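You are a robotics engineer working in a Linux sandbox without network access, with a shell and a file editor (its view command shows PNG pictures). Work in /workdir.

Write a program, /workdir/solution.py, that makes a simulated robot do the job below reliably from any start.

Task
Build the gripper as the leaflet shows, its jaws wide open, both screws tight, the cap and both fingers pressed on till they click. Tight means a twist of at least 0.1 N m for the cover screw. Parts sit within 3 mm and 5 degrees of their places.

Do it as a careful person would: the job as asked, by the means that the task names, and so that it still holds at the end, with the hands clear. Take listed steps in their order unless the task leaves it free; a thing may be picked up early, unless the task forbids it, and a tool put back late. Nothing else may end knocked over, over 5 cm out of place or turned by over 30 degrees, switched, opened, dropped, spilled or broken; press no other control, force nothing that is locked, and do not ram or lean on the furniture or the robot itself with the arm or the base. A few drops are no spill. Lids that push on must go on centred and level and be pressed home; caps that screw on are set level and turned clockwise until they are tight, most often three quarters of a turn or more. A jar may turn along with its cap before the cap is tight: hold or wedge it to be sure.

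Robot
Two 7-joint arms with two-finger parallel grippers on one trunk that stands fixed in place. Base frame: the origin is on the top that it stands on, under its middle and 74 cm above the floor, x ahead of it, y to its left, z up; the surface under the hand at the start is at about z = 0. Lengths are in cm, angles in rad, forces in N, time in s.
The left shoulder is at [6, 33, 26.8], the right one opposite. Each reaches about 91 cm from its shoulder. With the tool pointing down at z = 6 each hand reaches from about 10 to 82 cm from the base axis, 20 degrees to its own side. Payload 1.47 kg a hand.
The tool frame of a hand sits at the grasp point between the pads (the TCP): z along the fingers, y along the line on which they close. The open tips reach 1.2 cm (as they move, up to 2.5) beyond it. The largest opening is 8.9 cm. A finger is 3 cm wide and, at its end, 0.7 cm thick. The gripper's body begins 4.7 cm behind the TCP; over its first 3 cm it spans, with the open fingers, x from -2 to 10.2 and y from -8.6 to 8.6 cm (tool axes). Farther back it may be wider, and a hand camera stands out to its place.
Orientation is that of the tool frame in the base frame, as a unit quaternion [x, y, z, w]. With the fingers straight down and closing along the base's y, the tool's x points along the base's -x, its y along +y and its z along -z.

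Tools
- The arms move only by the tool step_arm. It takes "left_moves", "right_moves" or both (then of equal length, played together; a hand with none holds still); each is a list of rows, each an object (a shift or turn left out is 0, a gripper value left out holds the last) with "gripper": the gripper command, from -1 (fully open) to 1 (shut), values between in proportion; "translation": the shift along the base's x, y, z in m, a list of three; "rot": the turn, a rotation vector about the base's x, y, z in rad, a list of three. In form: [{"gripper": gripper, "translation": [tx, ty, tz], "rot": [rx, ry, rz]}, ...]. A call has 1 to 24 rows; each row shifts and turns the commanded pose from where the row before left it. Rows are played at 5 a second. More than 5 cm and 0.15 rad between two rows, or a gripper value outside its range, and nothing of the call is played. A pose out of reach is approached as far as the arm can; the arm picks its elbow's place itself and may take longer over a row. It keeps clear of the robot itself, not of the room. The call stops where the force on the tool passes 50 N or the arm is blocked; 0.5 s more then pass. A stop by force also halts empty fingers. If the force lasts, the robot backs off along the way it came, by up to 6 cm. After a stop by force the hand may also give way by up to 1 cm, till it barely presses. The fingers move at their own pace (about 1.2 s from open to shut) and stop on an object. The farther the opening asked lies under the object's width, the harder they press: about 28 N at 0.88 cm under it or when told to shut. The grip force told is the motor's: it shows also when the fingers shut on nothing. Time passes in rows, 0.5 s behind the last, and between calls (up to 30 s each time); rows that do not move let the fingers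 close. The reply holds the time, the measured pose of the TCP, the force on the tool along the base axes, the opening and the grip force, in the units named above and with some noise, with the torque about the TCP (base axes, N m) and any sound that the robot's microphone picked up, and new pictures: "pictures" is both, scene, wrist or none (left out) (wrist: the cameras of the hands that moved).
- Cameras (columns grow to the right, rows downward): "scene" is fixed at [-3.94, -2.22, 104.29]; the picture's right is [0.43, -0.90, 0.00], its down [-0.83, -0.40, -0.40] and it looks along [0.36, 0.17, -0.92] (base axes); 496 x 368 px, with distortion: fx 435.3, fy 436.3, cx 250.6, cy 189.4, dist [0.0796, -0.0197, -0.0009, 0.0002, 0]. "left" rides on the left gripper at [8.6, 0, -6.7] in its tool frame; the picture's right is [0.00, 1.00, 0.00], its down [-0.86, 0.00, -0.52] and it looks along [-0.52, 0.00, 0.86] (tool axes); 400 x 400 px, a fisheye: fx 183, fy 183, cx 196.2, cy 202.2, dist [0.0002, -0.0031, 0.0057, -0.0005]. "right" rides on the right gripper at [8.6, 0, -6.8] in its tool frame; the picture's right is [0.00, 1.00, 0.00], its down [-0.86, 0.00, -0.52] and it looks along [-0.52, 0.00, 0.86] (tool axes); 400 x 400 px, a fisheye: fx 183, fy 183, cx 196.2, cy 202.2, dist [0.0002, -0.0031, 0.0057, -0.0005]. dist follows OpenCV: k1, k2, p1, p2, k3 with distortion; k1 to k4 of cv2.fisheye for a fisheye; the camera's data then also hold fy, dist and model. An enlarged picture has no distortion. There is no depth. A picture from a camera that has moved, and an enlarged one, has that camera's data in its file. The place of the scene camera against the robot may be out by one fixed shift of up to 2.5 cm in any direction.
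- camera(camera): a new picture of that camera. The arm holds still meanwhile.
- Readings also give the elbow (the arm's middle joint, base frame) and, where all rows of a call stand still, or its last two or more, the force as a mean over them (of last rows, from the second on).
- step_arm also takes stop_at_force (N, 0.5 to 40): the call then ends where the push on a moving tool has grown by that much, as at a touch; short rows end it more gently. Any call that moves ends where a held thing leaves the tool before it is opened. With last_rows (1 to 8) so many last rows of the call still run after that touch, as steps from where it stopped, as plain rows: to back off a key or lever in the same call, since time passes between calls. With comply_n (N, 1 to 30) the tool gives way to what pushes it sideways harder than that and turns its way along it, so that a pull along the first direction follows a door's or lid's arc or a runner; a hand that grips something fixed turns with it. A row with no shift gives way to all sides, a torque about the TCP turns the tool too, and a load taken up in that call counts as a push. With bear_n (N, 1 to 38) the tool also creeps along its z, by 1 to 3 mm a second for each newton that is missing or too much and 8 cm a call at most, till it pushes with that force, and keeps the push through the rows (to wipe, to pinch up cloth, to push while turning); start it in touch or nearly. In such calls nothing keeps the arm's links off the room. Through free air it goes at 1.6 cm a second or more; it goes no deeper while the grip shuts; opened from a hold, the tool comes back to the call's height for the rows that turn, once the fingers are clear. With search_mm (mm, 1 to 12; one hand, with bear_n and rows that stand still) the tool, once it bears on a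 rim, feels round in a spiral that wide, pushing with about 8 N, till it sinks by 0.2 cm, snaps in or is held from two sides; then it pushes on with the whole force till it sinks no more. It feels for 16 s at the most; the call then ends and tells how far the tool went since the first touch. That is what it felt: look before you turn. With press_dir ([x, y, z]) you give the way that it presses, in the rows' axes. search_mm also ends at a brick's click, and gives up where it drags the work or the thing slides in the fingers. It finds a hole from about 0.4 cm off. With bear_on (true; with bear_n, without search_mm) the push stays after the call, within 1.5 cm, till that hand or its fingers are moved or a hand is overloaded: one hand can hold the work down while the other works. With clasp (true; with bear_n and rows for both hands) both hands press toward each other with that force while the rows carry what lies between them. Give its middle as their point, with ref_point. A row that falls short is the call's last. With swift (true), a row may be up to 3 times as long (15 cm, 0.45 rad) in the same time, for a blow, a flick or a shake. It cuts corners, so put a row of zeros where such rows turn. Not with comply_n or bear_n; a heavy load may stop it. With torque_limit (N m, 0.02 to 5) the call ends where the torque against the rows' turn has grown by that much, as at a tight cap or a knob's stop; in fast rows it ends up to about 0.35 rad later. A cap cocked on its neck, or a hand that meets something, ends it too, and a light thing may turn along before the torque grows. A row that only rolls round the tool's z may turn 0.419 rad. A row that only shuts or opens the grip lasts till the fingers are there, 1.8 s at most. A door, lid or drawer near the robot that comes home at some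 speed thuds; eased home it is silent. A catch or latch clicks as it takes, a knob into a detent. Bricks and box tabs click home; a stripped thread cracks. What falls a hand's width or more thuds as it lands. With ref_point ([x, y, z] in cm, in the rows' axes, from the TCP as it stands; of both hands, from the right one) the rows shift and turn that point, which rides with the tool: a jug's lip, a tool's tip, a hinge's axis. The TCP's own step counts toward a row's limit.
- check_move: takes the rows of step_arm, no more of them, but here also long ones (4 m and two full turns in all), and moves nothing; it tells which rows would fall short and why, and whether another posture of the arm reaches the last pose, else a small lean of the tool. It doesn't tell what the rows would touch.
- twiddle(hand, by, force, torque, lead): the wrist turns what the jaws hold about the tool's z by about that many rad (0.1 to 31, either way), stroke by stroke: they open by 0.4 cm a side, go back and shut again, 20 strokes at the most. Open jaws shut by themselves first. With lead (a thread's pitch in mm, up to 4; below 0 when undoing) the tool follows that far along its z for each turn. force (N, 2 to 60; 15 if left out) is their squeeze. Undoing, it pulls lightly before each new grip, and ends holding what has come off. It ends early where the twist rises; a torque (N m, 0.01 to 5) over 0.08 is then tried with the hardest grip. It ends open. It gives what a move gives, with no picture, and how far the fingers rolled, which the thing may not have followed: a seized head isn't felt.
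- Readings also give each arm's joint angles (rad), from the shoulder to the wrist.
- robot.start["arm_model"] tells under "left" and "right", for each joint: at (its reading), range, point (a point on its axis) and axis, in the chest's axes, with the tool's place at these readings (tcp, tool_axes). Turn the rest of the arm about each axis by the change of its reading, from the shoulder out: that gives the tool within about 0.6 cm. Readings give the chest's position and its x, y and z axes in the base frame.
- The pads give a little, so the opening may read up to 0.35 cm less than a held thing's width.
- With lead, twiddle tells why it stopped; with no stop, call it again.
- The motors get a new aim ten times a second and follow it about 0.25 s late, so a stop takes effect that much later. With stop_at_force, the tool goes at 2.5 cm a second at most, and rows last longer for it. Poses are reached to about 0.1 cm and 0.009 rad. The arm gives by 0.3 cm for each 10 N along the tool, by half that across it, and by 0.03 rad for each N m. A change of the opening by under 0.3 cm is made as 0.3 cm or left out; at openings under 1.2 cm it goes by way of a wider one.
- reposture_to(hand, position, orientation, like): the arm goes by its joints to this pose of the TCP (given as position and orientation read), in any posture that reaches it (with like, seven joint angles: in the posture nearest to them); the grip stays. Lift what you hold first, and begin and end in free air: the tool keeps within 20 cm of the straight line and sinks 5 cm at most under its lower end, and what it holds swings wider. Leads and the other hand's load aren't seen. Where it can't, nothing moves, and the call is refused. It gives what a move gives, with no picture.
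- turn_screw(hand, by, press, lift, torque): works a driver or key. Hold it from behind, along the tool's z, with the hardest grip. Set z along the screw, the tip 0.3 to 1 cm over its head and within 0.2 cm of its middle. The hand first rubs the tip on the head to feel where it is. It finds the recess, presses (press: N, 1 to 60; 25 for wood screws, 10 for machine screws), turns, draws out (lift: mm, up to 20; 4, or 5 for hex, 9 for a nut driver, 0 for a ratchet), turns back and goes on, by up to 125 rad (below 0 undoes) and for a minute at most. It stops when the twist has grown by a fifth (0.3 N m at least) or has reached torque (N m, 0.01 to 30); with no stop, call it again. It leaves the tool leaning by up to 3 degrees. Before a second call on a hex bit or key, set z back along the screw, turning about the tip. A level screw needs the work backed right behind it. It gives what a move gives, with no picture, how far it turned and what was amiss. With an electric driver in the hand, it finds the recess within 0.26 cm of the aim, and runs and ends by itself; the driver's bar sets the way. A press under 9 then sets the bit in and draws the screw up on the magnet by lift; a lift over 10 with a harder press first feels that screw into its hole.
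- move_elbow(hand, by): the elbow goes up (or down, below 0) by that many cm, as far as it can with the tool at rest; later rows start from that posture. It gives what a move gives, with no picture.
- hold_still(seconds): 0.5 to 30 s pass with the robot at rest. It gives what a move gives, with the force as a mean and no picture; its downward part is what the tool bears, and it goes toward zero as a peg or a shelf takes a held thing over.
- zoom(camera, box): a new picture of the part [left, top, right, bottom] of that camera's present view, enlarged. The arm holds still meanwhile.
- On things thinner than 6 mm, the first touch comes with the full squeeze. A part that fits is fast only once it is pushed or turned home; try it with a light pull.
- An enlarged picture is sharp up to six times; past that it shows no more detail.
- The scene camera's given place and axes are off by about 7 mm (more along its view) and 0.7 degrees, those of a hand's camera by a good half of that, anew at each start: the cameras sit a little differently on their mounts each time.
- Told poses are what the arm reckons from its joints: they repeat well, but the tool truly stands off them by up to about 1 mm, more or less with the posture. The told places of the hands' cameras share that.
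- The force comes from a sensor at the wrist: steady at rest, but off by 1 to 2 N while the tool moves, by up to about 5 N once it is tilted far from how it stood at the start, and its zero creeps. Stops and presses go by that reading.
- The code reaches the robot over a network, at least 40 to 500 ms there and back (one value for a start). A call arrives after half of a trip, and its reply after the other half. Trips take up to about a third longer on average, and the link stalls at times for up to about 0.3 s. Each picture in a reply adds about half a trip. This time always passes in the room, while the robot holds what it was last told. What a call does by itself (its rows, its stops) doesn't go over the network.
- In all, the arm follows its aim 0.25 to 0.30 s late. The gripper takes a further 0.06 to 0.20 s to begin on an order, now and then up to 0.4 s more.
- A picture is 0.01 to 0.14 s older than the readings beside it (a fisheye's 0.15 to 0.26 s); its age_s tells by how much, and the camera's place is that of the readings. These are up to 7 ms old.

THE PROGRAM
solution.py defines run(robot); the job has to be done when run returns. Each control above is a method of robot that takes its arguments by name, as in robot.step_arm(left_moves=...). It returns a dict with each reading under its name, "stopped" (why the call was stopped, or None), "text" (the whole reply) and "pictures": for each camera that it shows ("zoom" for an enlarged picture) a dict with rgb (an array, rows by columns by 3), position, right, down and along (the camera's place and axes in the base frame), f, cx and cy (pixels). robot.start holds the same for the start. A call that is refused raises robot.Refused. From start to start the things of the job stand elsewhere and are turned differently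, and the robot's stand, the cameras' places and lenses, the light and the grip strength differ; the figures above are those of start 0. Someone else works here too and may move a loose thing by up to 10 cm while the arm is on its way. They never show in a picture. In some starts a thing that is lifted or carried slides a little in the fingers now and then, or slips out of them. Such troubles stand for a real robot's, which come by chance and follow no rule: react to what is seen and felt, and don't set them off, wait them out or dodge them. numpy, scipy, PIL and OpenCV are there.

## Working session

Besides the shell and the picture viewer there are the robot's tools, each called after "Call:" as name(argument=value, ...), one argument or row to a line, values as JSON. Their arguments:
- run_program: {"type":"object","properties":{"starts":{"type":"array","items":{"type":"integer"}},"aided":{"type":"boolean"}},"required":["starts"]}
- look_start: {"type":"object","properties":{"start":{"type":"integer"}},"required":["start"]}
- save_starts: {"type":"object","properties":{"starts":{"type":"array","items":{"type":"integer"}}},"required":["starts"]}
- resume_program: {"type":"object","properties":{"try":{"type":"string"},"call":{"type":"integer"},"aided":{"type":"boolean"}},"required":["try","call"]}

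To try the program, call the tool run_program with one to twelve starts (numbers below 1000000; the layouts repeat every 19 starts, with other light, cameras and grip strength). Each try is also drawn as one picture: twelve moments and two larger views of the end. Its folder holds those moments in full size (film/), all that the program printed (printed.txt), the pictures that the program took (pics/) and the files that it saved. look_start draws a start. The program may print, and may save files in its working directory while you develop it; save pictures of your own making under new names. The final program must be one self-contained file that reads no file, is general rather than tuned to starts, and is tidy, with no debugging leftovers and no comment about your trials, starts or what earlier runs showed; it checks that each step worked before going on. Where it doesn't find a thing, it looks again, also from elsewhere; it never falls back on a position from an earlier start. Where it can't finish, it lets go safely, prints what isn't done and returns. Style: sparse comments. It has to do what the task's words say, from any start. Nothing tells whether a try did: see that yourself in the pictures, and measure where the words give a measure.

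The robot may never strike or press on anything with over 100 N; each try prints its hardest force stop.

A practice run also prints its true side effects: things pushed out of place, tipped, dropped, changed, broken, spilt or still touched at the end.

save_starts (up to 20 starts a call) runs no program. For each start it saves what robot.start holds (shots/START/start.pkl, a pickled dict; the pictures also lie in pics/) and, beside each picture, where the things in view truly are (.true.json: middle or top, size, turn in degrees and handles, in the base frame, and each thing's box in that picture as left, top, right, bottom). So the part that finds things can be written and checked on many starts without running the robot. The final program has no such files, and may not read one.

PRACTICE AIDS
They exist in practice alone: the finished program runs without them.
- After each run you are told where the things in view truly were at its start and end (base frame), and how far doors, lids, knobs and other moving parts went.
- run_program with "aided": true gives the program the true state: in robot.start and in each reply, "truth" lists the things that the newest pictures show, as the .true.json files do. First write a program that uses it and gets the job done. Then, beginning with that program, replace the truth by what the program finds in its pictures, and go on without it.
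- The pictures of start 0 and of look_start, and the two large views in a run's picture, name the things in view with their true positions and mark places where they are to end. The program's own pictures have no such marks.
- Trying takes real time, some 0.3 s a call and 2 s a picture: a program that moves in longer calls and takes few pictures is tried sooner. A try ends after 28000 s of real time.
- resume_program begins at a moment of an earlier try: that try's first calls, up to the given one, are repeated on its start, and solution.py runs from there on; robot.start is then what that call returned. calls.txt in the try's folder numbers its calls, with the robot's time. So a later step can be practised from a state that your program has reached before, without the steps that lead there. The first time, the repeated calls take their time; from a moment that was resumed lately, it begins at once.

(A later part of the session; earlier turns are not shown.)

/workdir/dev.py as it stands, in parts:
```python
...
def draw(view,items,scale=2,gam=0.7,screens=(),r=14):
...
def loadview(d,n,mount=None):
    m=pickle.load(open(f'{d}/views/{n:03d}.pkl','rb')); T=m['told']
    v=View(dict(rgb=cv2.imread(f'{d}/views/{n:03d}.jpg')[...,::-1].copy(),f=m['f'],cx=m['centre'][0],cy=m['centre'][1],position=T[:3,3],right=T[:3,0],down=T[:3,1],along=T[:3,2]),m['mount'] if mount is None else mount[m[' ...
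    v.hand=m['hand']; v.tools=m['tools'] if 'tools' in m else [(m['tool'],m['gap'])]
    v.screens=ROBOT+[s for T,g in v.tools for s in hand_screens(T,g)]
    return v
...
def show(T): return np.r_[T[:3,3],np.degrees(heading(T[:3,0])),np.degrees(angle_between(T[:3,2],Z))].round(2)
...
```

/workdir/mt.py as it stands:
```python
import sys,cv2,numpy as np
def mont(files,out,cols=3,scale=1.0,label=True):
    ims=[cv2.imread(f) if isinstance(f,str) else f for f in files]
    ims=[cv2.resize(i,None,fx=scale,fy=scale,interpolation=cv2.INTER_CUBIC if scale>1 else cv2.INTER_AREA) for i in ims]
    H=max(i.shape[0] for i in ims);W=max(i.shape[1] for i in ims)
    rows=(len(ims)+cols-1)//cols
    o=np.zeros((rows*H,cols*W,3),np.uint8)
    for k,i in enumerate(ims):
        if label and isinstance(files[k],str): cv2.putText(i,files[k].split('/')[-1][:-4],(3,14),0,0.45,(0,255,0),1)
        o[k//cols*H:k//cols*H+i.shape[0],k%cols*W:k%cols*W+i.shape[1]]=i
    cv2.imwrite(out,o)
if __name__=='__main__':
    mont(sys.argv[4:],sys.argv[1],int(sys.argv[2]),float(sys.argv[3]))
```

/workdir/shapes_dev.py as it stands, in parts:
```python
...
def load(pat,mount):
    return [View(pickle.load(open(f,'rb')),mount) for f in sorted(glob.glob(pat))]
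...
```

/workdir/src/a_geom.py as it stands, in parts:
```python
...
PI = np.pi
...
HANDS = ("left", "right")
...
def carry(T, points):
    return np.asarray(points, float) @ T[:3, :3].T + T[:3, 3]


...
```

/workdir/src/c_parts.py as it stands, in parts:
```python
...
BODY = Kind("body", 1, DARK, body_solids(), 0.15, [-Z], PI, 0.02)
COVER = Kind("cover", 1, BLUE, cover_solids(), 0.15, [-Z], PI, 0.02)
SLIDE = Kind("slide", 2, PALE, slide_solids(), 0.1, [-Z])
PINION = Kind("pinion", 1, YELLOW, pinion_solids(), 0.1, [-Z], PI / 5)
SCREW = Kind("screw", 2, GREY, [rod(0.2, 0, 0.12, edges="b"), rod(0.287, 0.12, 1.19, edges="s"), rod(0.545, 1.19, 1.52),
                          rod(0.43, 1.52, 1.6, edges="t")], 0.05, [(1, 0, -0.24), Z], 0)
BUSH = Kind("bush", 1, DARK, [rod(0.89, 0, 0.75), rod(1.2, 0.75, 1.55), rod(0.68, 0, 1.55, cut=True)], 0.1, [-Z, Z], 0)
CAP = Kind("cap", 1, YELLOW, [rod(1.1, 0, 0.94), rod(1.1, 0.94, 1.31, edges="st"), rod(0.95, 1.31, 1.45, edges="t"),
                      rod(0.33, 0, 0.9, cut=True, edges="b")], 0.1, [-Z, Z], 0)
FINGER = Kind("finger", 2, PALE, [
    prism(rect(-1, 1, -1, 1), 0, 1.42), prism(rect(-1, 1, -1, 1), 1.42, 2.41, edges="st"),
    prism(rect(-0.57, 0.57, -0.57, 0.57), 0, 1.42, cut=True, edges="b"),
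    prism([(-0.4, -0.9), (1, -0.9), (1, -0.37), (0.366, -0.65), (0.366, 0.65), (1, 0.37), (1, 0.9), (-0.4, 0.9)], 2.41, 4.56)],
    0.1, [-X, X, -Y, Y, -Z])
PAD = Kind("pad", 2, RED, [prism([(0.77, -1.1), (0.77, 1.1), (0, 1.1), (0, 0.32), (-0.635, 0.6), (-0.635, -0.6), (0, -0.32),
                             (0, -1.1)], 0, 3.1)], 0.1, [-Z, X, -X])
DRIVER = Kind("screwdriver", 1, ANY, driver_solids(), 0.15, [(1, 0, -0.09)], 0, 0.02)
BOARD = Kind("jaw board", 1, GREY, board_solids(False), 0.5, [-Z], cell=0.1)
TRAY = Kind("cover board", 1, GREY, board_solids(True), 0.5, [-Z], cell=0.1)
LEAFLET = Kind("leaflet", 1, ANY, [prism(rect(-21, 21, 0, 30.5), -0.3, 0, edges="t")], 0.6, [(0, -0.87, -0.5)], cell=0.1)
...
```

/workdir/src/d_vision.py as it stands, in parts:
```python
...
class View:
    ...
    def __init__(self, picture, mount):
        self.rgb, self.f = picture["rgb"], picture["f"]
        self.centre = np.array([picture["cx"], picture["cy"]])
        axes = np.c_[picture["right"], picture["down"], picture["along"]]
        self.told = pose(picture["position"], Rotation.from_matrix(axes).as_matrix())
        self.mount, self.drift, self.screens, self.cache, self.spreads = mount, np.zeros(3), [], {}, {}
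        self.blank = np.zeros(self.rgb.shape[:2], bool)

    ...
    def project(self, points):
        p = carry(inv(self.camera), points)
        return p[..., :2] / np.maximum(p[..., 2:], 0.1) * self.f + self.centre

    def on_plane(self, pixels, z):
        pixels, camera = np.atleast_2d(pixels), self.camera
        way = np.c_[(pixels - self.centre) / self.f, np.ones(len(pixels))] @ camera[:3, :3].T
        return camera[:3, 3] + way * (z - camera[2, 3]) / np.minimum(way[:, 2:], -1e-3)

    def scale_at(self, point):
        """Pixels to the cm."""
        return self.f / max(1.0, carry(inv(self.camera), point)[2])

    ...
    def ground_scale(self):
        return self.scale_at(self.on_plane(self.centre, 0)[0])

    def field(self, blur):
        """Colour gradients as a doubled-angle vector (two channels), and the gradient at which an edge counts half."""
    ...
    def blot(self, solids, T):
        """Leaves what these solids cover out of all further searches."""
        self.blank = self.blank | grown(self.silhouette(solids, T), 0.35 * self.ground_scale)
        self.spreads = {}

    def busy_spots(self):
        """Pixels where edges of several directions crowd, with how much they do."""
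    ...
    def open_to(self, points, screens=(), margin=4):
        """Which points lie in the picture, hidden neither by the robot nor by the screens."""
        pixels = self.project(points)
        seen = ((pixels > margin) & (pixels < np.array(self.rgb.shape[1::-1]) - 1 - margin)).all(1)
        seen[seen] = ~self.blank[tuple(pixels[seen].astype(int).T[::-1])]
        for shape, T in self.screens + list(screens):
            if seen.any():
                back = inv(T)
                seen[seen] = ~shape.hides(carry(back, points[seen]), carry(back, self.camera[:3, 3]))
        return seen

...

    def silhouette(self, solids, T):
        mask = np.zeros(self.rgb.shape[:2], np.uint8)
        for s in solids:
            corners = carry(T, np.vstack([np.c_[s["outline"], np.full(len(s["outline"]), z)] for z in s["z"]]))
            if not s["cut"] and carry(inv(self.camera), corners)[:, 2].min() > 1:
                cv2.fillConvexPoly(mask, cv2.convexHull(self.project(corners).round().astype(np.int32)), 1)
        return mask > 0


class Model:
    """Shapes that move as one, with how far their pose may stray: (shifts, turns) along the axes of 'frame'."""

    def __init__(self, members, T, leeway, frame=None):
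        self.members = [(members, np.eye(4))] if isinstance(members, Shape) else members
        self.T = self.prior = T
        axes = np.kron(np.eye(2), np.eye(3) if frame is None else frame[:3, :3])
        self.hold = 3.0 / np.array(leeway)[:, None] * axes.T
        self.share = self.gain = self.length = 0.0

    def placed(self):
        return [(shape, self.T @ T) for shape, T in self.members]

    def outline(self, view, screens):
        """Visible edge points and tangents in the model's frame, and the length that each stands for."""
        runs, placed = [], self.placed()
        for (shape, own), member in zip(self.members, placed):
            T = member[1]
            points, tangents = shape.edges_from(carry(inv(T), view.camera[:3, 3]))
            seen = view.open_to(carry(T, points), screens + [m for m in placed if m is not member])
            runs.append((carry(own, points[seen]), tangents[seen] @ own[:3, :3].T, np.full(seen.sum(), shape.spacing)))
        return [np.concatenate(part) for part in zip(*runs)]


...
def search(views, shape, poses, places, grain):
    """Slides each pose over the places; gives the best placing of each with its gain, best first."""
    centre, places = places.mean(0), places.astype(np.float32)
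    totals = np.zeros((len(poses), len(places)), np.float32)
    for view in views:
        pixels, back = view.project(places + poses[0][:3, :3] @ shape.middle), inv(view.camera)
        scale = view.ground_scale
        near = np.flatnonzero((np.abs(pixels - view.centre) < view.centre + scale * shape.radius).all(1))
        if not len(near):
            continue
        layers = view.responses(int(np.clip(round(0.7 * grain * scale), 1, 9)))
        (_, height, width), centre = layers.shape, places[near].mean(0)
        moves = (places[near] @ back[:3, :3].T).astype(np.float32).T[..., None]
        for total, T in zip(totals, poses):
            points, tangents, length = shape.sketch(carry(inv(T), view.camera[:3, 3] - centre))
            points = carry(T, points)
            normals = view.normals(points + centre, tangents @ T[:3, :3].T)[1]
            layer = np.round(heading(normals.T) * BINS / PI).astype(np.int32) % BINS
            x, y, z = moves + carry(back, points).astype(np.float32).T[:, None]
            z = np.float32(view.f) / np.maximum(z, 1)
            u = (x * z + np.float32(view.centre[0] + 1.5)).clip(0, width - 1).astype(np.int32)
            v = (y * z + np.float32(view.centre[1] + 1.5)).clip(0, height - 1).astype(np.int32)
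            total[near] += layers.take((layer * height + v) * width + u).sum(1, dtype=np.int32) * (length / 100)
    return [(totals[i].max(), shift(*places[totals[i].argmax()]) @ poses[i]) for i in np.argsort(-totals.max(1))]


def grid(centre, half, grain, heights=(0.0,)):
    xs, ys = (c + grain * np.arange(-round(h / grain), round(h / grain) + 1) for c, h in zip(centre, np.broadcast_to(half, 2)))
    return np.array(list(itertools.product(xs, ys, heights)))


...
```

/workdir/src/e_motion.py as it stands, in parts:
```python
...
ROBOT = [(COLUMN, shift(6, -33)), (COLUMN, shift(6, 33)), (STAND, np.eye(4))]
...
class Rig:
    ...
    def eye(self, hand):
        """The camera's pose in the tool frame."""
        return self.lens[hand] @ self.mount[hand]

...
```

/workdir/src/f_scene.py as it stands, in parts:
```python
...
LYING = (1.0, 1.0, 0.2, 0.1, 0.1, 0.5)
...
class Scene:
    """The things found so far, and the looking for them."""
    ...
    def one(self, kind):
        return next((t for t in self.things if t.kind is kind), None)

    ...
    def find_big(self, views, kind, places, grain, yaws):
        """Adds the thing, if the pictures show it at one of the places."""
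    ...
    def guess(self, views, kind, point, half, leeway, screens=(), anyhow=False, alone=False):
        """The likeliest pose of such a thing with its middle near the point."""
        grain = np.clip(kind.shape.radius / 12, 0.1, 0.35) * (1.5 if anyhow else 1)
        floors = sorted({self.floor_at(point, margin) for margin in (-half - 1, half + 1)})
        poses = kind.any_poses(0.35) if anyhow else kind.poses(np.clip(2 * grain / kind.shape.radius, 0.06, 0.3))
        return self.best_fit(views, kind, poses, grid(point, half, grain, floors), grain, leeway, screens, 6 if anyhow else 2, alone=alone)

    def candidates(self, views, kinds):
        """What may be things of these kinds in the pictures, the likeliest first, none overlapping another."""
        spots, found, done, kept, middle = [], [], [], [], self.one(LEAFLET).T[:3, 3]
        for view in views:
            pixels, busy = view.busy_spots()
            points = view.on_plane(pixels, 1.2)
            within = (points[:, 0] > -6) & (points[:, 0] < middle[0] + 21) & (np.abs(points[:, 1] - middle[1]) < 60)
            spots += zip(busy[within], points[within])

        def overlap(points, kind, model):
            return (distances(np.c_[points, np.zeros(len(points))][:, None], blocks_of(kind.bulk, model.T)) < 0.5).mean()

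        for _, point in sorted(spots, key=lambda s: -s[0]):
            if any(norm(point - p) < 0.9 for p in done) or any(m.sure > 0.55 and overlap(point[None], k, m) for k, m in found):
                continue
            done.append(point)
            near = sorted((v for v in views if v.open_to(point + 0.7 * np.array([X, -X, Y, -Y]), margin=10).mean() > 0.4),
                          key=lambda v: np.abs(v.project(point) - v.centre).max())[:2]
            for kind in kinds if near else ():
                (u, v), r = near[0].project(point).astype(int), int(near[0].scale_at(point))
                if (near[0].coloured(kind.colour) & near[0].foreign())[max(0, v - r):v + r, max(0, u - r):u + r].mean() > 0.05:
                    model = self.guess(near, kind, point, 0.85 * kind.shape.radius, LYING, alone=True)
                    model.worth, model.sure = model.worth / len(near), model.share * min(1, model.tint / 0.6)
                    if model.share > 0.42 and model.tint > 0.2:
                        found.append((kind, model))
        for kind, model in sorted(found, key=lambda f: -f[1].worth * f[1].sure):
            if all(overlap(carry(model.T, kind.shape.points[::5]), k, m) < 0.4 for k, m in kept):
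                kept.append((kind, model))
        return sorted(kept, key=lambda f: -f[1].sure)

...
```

View /workdir/v/b.png

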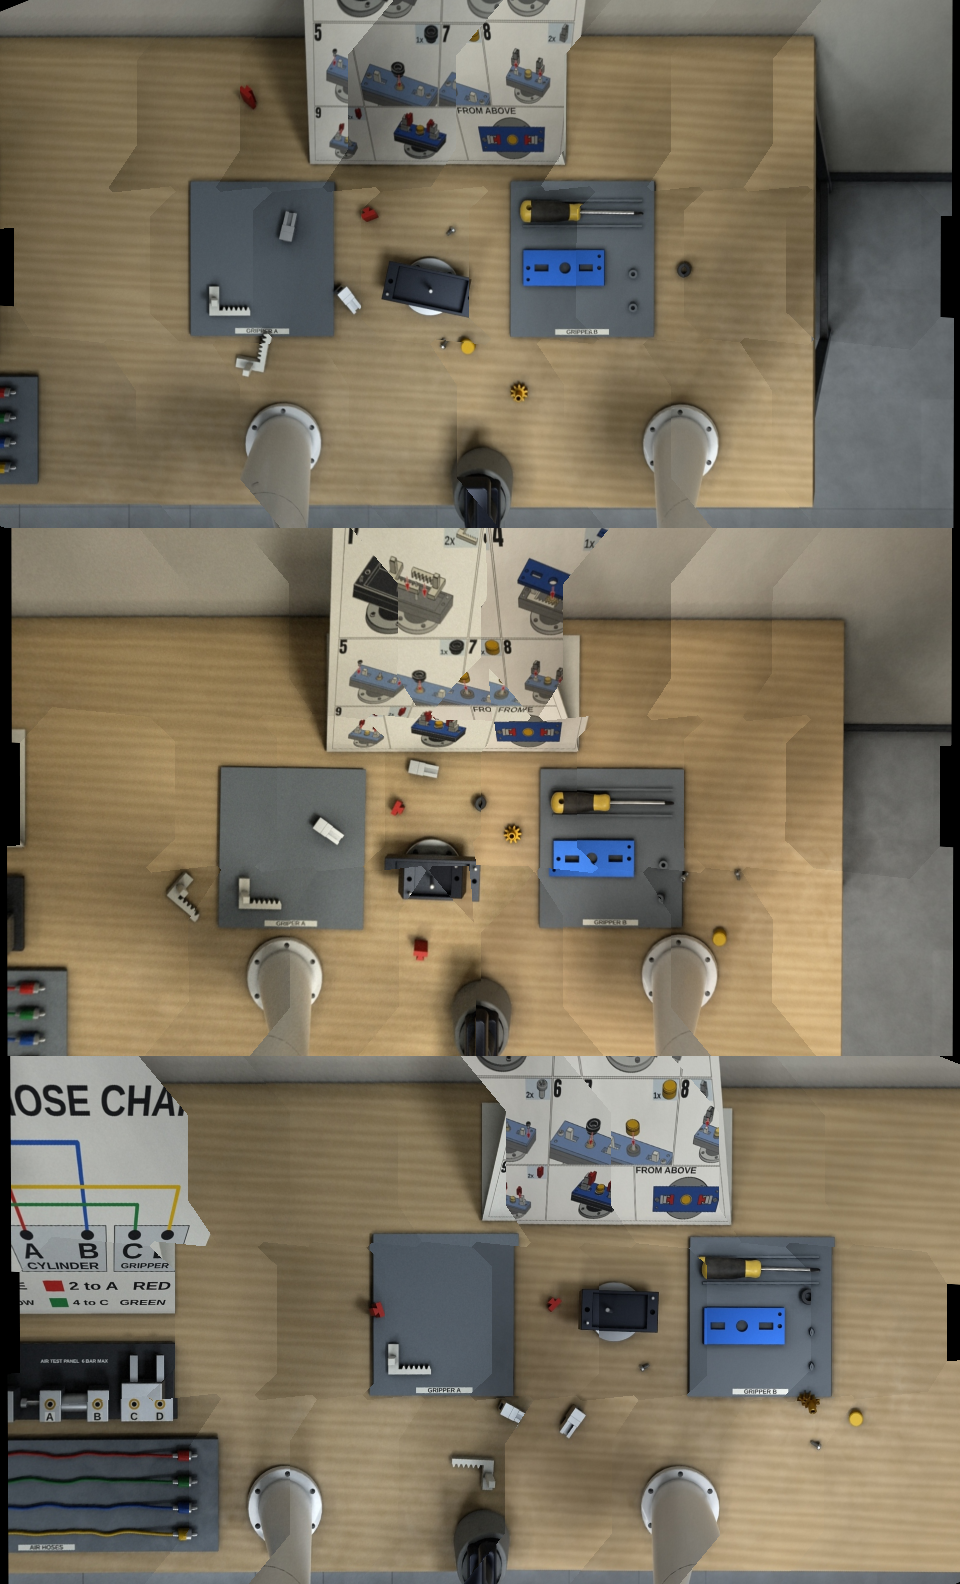

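```bash
cd /workdir && python3 - <<'E'
p='src/d_vision.py'; s=open(p).read()
old=s[s.index("    def silhouette"):s.index("class Model")]
new='''    def silhouette(self, solids, T):
        mask = np.zeros(self.rgb.shape[:2], np.uint8)
        for s in solids:
            corners = carry(T, np.vstack([np.c_[s["outline"], np.full(len(s["outline"]), z)] for z in s["z"]]))
            depth = carry(inv(self.camera), corners)[:, 2] - 1
            if not s["cut"] and depth.max() > 0:
                (a, da), (b, db) = ((corners[side], depth[side, None]) for side in (depth > 0, depth <= 0))
                crossings = (a[:, None] * -db + b * da[:, None]) / (da[:, None] - db)
                pixels = self.project(np.vstack([a, crossings.reshape(-1, 3)]))
                cv2.fillConvexPoly(mask, cv2.convexHull(pixels.round().astype(np.int32)), 1)
        return mask > 0


'''
s=s.replace(old,new); open(p,'w').write(s)
E
cat > t4.py <<'E'
from dev import *
import time,sys,dev
SMALL=(SLIDE,PINION,SCREW,BUSH,CAP,FINGER,PAD)
def prep(d):
    M={h:np.eye(4) for h in HANDS}
    A=[loadview(d,n,M) for n in range(1,27)]; wide=[A[0],A[13]]; V=A[1:13]+A[14:]
    sc=Scene(None)
    sc.find_big(wide,LEAFLET,grid((58,0),(16,45),1.2),1.2,np.arange(-3,4)*0.07-PI/2)
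    sc.blot(V,sc.things)
    for v in V:
        for shape,T in ROBOT: v.blot(shape.solids[:2],T)
    sc.find_big(V,BODY,grid((32,0),(20,45),0.5),0.5,np.arange(32)*PI/32)
    if d!='runs/012_start2':
        for h,m in pickle.load(open(d+'/mounts.pkl','rb')).items(): M[h][:]=m
    sc.find_big(V,TRAY,grid((35,0),(20,60),1),1,np.arange(-6,7)*0.07-PI/2)
    P=grid((35,0),(20,60),1); P=P[norm(P-sc.one(TRAY).T[:3,3],axis=1)>20]
    sc.find_big(V,BOARD,P,1,np.arange(-6,7)*0.07-PI/2)
    sc.find_big(V,COVER,grid((35,0),(25,60),0.5,(0.9,)),0.5,np.arange(32)*PI/32)
    sc.find_big(V,DRIVER,grid(sc.one(TRAY).middle,11,0.5,(0.9,)),0.5,np.arange(96)*PI/48)
    sc.blot(V,sc.things)
    return sc,V
ims=[]
for d,k,p in (('runs/012_start0',PAD,(63.6,38.5,1.6)),('runs/012_start8',SLIDE,(11.3,2.1,1.2)),('runs/012_start2',SCREW,(22.2,-33.9,0.8))):
    sc,V=prep(d); p=np.array(p)
    near=[v for v in V if (np.abs(v.project(p)-200)<200).all()]
    for v in near:
        px,b=v.busy_spots(); dd=norm(px-v.project(p),axis=1)
        m=sc.guess([v],k,p,0.85*k.shape.radius,LYING,alone=True)
        print(d,v.project(p),v.open_to(p+0.7*np.array([X,-X,Y,-Y]),margin=10),b[dd<40],dd[dd<40],show(m.T),m.share,m.tint)
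        im=draw(v,[(k.shape,m.T)],3); u,w=(v.project(p)*3).astype(int)
        im=cv2.copyMakeBorder(im,200,200,200,200,0); ims.append(im[w:w+400,u:u+400])
mont(ims,'v/a.png',4,1)
E
python3 t4.py
```

```text
big leaflet [ 53.2    7.47   0.12 -90.32  60.17] 0.90 139.53 1.00
big body [32.39  8.23 -0.04 77.96  0.08] 0.88 117.52 0.89
big cover board [ 36.82 -16.59  -0.03 -89.97   0.07] 0.73 262.69 0.87
big jaw board [ 36.77  36.38  -0.02 -89.9    0.03] 0.74 171.57 0.99
big cover [ 35.27 -13.54   0.89  89.8    0.01] 0.94 90.89 0.93
big screwdriver [ 44.29 -26.58   1.28  90.2   84.87] 0.79 63.42 1.00
runs/012_start0 [225.204 120.084] [ True  True  True  True] [0.418 0.272 0.286 0.268 0.452] [21.19  12.193  6.513  5.454 26.978] [61.98 37.01  0.01 -1.06  1.49] 0.11836859445309134 0.08362500530312672
runs/012_start0 [184.93  308.972] [ True  True  True  True] [0.504 0.472] [11.44  19.039] [ 61.82  36.69  -0.   -14.23   0.61] 0.3172703577943036 -0.18735290474420907
big leaflet [ 51.64 -20.87   0.15 -90.21  60.25] 0.94 129.40 1.00
big body [ 37.39 -22.46   0.02  88.25   0.16] 0.93 100.59 0.88
big cover board [ 36.76 -46.41  -0.01 -89.87   0.02] 0.74 284.26 0.88
big jaw board [ 36.98   6.45   0.01 -89.84   0.03] 0.78 182.15 0.99
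big cover [ 35.15 -43.46   0.89  89.98   0.01] 0.92 96.14 0.94
big screwdriver [ 44.15 -56.42   1.29  89.52  84.82] 0.82 66.52 1.00
runs/012_start8 [142.789 348.666] [ True  True  True  True] [0.378 0.367 0.437 0.42  0.542 0.471 0.508] [32.714 35.977 18.418 21.902 14.485 21.325 36.859] [ 4.78 -1.79  0.    2.9   0.41] 0.06719812862534098 -0.0013717421124828531
runs/012_start8 [180.127 175.74 ] [ True  True  True  True] [0.631 0.508 0.43  0.429 0.416] [26.764 22.88  17.173 19.92  27.924] [ 4.65 -1.93  0.01 10.25  1.72] 0.183013488523034 -0.17580274794987755
big leaflet [ 42.64   4.85   0.15 -89.96  60.32] 0.90 138.87 1.00
big body [23.75  8.13  0.04 87.85  0.39] 0.86 223.73 0.75
big cover board [ 27.08 -21.8   -0.   -90.31   0.04] 0.79 207.35 0.78
big jaw board [ 27.08  31.55   0.01 -90.96   0.02] 0.81 127.44 0.99
big cover [ 25.36 -18.86   0.88  89.61   0.05] 0.88 195.87 0.92
big screwdriver [ 34.29 -31.9    1.28  89.32  84.87] 0.89 39.80 1.00
runs/012_start2 [350.798 314.023] [ True  True  True  True] [0.556] [3.082] [ 21.75 -35.27   0.25  57.01  77.19] 0.5916639760370316 0.3332463579038921
runs/012_start2 [ 49.082 313.05 ] [ True  True  True  True] [0.514] [4.267] [ 20.55 -33.91   1.13  -4.42  78.34] 0.6746108379748533 0.3620662935858803
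runs/012_start2 [330.705 130.459] [ True  True  True  True] [0.673] [5.088] [ 20.9  -34.16   1.16  -8.57  75.19] 0.6373762202689672 0.3829935934769948
runs/012_start2 [26.501 84.004] [ True  True  True  True] [0.648] [12.617] [ 21.61 -34.14   1.15 -16.68  72.21] 0.6936489314349836 0.4988912861081146
```

View /workdir/v/a.png

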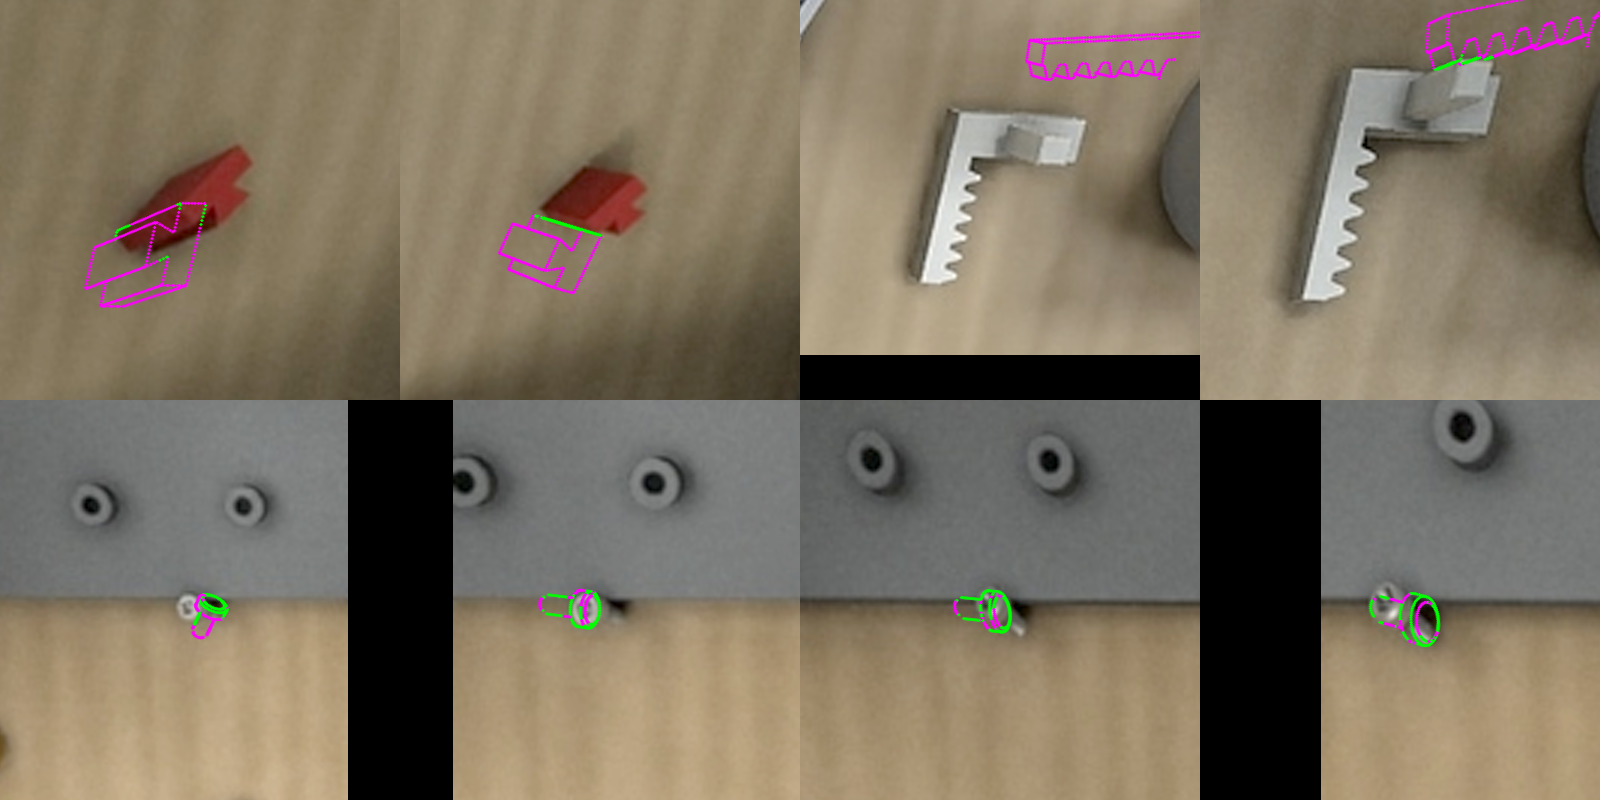

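```bash
cd /workdir && cat > t5.py <<'E'
exec(open('t4.py').read().split("ims=[]")[0])
dev.trace=lambda *a:None
sc,V=prep('runs/012_start0'); p=np.array((63.6,38.5,1.6)); k=PAD
near=[v for v in V if (np.abs(v.project(p)-200)<200).all()]
v=near[1]
grain=np.clip(k.shape.radius / 12, 0.1, 0.35)
poses=k.poses(np.clip(2 * grain / k.shape.radius, 0.06, 0.3))
r=search([v],k.shape,poses,grid(p,1.7,grain),grain)
for g,T in r[:4]: print(g,show(T))
print(v.ground_scale,grain,v.blank.mean(),v.spreads.keys(),[ (x.min(),x.max()) for x in v.spreads.values()])
print(v.field(0.8).shape, np.isnan(v.field(0.8)).any())
E
python3 t5.py
```

```text
0.0 [61.84 36.81  0.    0.    0.  ]
0.0 [61.84 36.8   0.    9.47  0.  ]
0.0 [61.85 36.79  0.   18.95  0.  ]
0.0 [61.85 36.78  0.   28.42  0.  ]
8.119275143671096 0.1688606890062535 0.00195625 dict_keys([]) []
(400, 400, 3) False
```

```bash
cd /workdir && python3 - <<'E'
from dev import *
for n in range(1,15):
    v=loadview('runs/012_start0',n); print(n,v.centre,round(v.f),v.told[:3,3],v.told[:3,2],round(v.ground_scale,1))
E
```

```text
1 [197.8 259.6] 225 [ 28.86 -14.    50.6 ] [ 0.675 -0.002 -0.738] 3.3
2 [473.2 376.2] 376 [36.05 -8.95 42.99] [ 0.001 -0.324 -0.946] 8.3
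3 [198.8 390.1] 462 [36.05 -8.94 42.99] [ 0.001 -0.324 -0.946] 10.2
4 [-66.9 379.6] 380 [36.05 -8.94 42.99] [ 0.001 -0.324 -0.946] 8.4
5 [474.5 376.9] 373 [ 36.08 -26.99  42.95] [ 0.001 -0.327 -0.945] 8.2
6 [202.3 392.1] 461 [ 36.08 -26.95  42.95] [ 0.002 -0.328 -0.945] 10.1
7 [-65.2 381.8] 382 [ 36.09 -26.95  42.95] [ 0.002 -0.328 -0.945] 8.4
8 [471.8 377.6] 369 [ 36.11 -44.93  43.  ] [ 0.002 -0.328 -0.945] 8.1
9 [202.3 392.1] 461 [ 36.12 -44.93  43.  ] [ 0.001 -0.328 -0.945] 10.1
10 [-64.3 380.1] 377 [ 36.12 -44.93  43.  ] [ 0.002 -0.328 -0.945] 8.3
11 [472.1 374.7] 371 [ 36.12 -60.9   43.03] [ 0.002 -0.324 -0.946] 8.2
12 [200.6 389.9] 464 [ 36.12 -60.88  43.02] [ 0.002 -0.325 -0.946] 10.2
13 [-64.6 377.2] 378 [ 36.12 -60.87  43.01] [ 0.002 -0.325 -0.946] 8.3
14 [200.3 257.3] 226 [26.49 23.17 47.81] [ 0.71  -0.222 -0.668] 3.2
```

```bash
cd /workdir && python3 - <<'E'
p='src/d_vision.py'; s=open(p).read()
s=s.replace('''self.centre = np.array([picture["cx"], picture["cy"]])''','''self.centre, self.half = np.array([picture["cx"], picture["cy"]]), np.array(self.rgb.shape[1::-1]) / 2''')
s=s.replace("self.scale_at(self.on_plane(self.centre, 0)[0])","self.scale_at(self.on_plane(self.half, 0)[0])")
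s=s.replace("seen = ((pixels > margin) & (pixels < np.array(self.rgb.shape[1::-1]) - 1 - margin)).all(1)","seen = (np.abs(pixels + 0.5 - self.half) < self.half - margin - 0.5).all(1)")
s=s.replace("np.abs(pixels - view.centre) < view.centre + scale * shape.radius","np.abs(pixels - view.half) < view.half + scale * shape.radius")
open(p,'w').write(s)
p='src/f_scene.py'; s=open(p).read()
s=s.replace("np.abs(v.project(point) - v.centre).max()","np.abs(v.project(point) - v.half).max()")
open(p,'w').write(s)
E
grep -n "centre" src/*.py | grep -v "centres"; ALL=1 python3 t3.py runs/012_start0 runs/012_start2 runs/012_start8
```

```text
src/d_vision.py:14:        self.centre, self.half = np.array([picture["cx"], picture["cy"]]), np.array(self.rgb.shape[1::-1]) / 2
src/d_vision.py:26:        return p[..., :2] / np.maximum(p[..., 2:], 0.1) * self.f + self.centre
src/d_vision.py:30:        way = np.c_[(pixels - self.centre) / self.f, np.ones(len(pixels))] @ camera[:3, :3].T
src/d_vision.py:240:    centre, places = places.mean(0), places.astype(np.float32)
src/d_vision.py:249:        (_, height, width), centre = layers.shape, places[near].mean(0)
src/d_vision.py:252:            points, tangents, length = shape.sketch(carry(inv(T), view.camera[:3, 3] - centre))
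src/d_vision.py:254:            normals = view.normals(points + centre, tangents @ T[:3, :3].T)[1]
src/d_vision.py:258:            u = (x * z + np.float32(view.centre[0] + 1.5)).clip(0, width - 1).astype(np.int32)
src/d_vision.py:259:            v = (y * z + np.float32(view.centre[1] + 1.5)).clip(0, height - 1).astype(np.int32)
src/d_vision.py:264:def grid(centre, half, grain, heights=(0.0,)):
src/d_vision.py:265:    xs, ys = (c + grain * np.arange(-round(h / grain), round(h / grain) + 1) for c, h in zip(centre, np.broadcast_to(half, 2)))
src/e_motion.py:308:        centre = np.array([fisheye["cx"], fisheye["cy"]]) + fisheye["f"] * unit(p[:2]) * angle_between(p, Z)
src/e_motion.py:310:        centre = centre.clip(size, np.array(fisheye["rgb"].shape[1::-1]) - size)
src/e_motion.py:311:        box = np.round(np.r_[centre - size, centre + size]).astype(int).tolist()
src/y_debug.py:13:    _pickle.dump(dict(f=view.f, centre=view.centre, told=view.told, mount=view.mount.copy(), tools=[(rig.tool(h), rig.gap(h)) for h in HANDS], hand=hand), open("views/%03d.pkl" % _COUNT[0], "wb"))
runs/012_start0 times 7.6 14.6 6
  slide    | 0.89*0.64 ok 0.3 | 0.84*0.83 ok 0.3 | 0.77*0.25 FALSE 55,25 
  pinion   | 0.65*0.62 ok 0.3 
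  screw    | 0.71*0.86 ok 0.0 | 0.70*0.94 ok 0.1 | 0.61*0.64 FALSE 49,48 | 0.57*0.52 FALSE 25,48 
  bush     | 0.84*0.89 ok 0.1 
  cap      | 0.74*0.84 ok 0.2 
  finger   | 0.72*0.59 ok 0.1 | 0.70*0.73 ok 0.5 
  pad      | 0.82*0.88 ok 0.2 | 0.77*0.86 ok 0.3 
runs/012_start2 times 7.1 11.5 6
  slide    | 0.76*0.85 ok 0.4 | 0.76*0.60 ok 0.4 | 0.54*0.57 FALSE 42,9 
  pinion   | 0.66*0.50 ok 0.5 
  screw    | 0.67*0.56 ok 0.5 | 0.65*0.57 FALSE 40,43 | 0.56*0.56 FALSE 39,-34 | 0.57*0.52 FALSE 39,20 MISSING
  bush     | 0.83*0.80 ok 0.4 
  cap      | 0.76*0.93 ok 0.3 
  finger   | 0.87*0.74 ok 0.4 | 0.78*0.82 ok 0.3 | 0.46*0.45 FALSE 34,0 | 0.49*0.35 FALSE 37,-11 
  pad      | 0.82*0.82 ok 0.3 | 0.80*0.81 ok 0.4 
runs/012_start8 times 8.7 16.0 6
  slide    | 0.88*0.69 ok 0.3 | 0.78*0.81 ok 0.3 
  pinion   | 0.55*0.62 ok 0.7 
  screw    | 0.75*0.86 ok 0.2 | 0.67*0.67 ok 0.7 | 0.44*0.59 FALSE 70,-0 | 0.48*0.50 FALSE 50,18 
  bush     | 0.85*0.85 ok 0.2 | 0.55*0.22 FALSE 43,-37 
  cap      | 0.79*0.86 ok 0.2 
  finger   | 0.82*0.76 ok 0.7 | 0.78*0.80 ok 0.2 | 0.78*0.27 FALSE 68,-41 | 0.48*0.29 FALSE 69,-2 
  pad      | 0.83*0.88 ok 0.2 | 0.82*0.87 ok 0.1 
```

```bash
cd /workdir && ls runs | tail -30 && head -c 1500 runs/012_start0/calls.txt && python3 - <<'E'
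import pickle
s=pickle.load(open('/workdir/shots/0/start.pkl','rb')); print(list(s.keys()))
E
python3 mt.py v/a.png 2 2 start0/pics/000_right.png runs/012_start0/views/034.jpg
```

```text
002_start1
003_start0
004_start0
005_start0
006_start0
007_start0
008_start0
008_start19
009_start0
009_start20
010_start0
011_start0
011_start10
011_start12
011_start14
011_start17
011_start2
011_start6
011_start8
012_start0
012_start2
012_start8
1 2.2 s reposture_to
2 4.1 s reposture_to
3 4.5 s zoom
4 6.6 s reposture_to
5 8.4 s reposture_to
6 8.7 s zoom
7 9.2 s zoom
8 9.7 s zoom
9 11.5 s reposture_to
10 11.8 s zoom
11 12.2 s zoom
12 12.7 s zoom
13 15.2 s reposture_to
14 15.6 s zoom
15 16.0 s zoom
16 16.5 s zoom
17 18.2 s reposture_to
18 18.5 s zoom
19 18.9 s zoom
20 19.3 s zoom
21 21.6 s reposture_to
22 24.2 s reposture_to
23 24.5 s zoom
24 26.4 s reposture_to
25 28.1 s reposture_to
26 28.4 s zoom
27 28.8 s zoom
28 29.3 s zoom
29 31.7 s reposture_to
30 32.0 s zoom
31 32.4 s zoom
32 32.9 s zoom
33 34.5 s reposture_to
34 34.8 s zoom
35 35.3 s zoom
36 35.8 s zoom
37 37.5 s reposture_to
38 37.8 s zoom
39 38.2 s zoom
40 38.6 s zoom
41 41.0 s reposture_to
42 47.9 s reposture_to
43 49.9 s reposture_to
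44 50.5 s zoom
45 52.7 s reposture_to
46 55.4 s reposture_to
47 55.7 s zoom
48 58.0 s reposture_to
49 58.4 s zoom
50 61.0 s reposture_to
51 61.3 s zoom
52 63.2 s reposture_to
53 63.5 s zoom
54 65.7 s reposture_to
55 66.0 s zoom
56 68.6 s reposture_to
57 70.8 s reposture_to
58 73.8 s reposture_to
59 75.8 s reposture_to
60 76.1 s zoom
61 78.0 s reposture_to
62 78.3 s zoom
63 81.2 s reposture_to
64 81.4 s zoom
65 84.1 s reposture_to
66 86.5 s reposture_to
67 88.8 s reposture_to
68 89.1 s zoom
69 91.4 s reposture_to
70 91.7 s zoom
71 94.1 s reposture_to
72 94.4 s zoom
73 97.2 s reposture_to
74 99.5 s reposture_to
['stopped', 'text', 'time', 'left_position', 'left_orientation', 'left_wrist_force', 'left_torque', 'left_finger_gap', 'left_finger_force', 'left_joint angles', 'left_elbow', 'right_position', 'right_orientation', 'right_wrist_force', 'right_torque', 'right_finger_gap', 'right_finger_force', 'right_joint angles', 'right_elbow', 'chest position', 'chest axes', 'pictures', 'arm_model']
```

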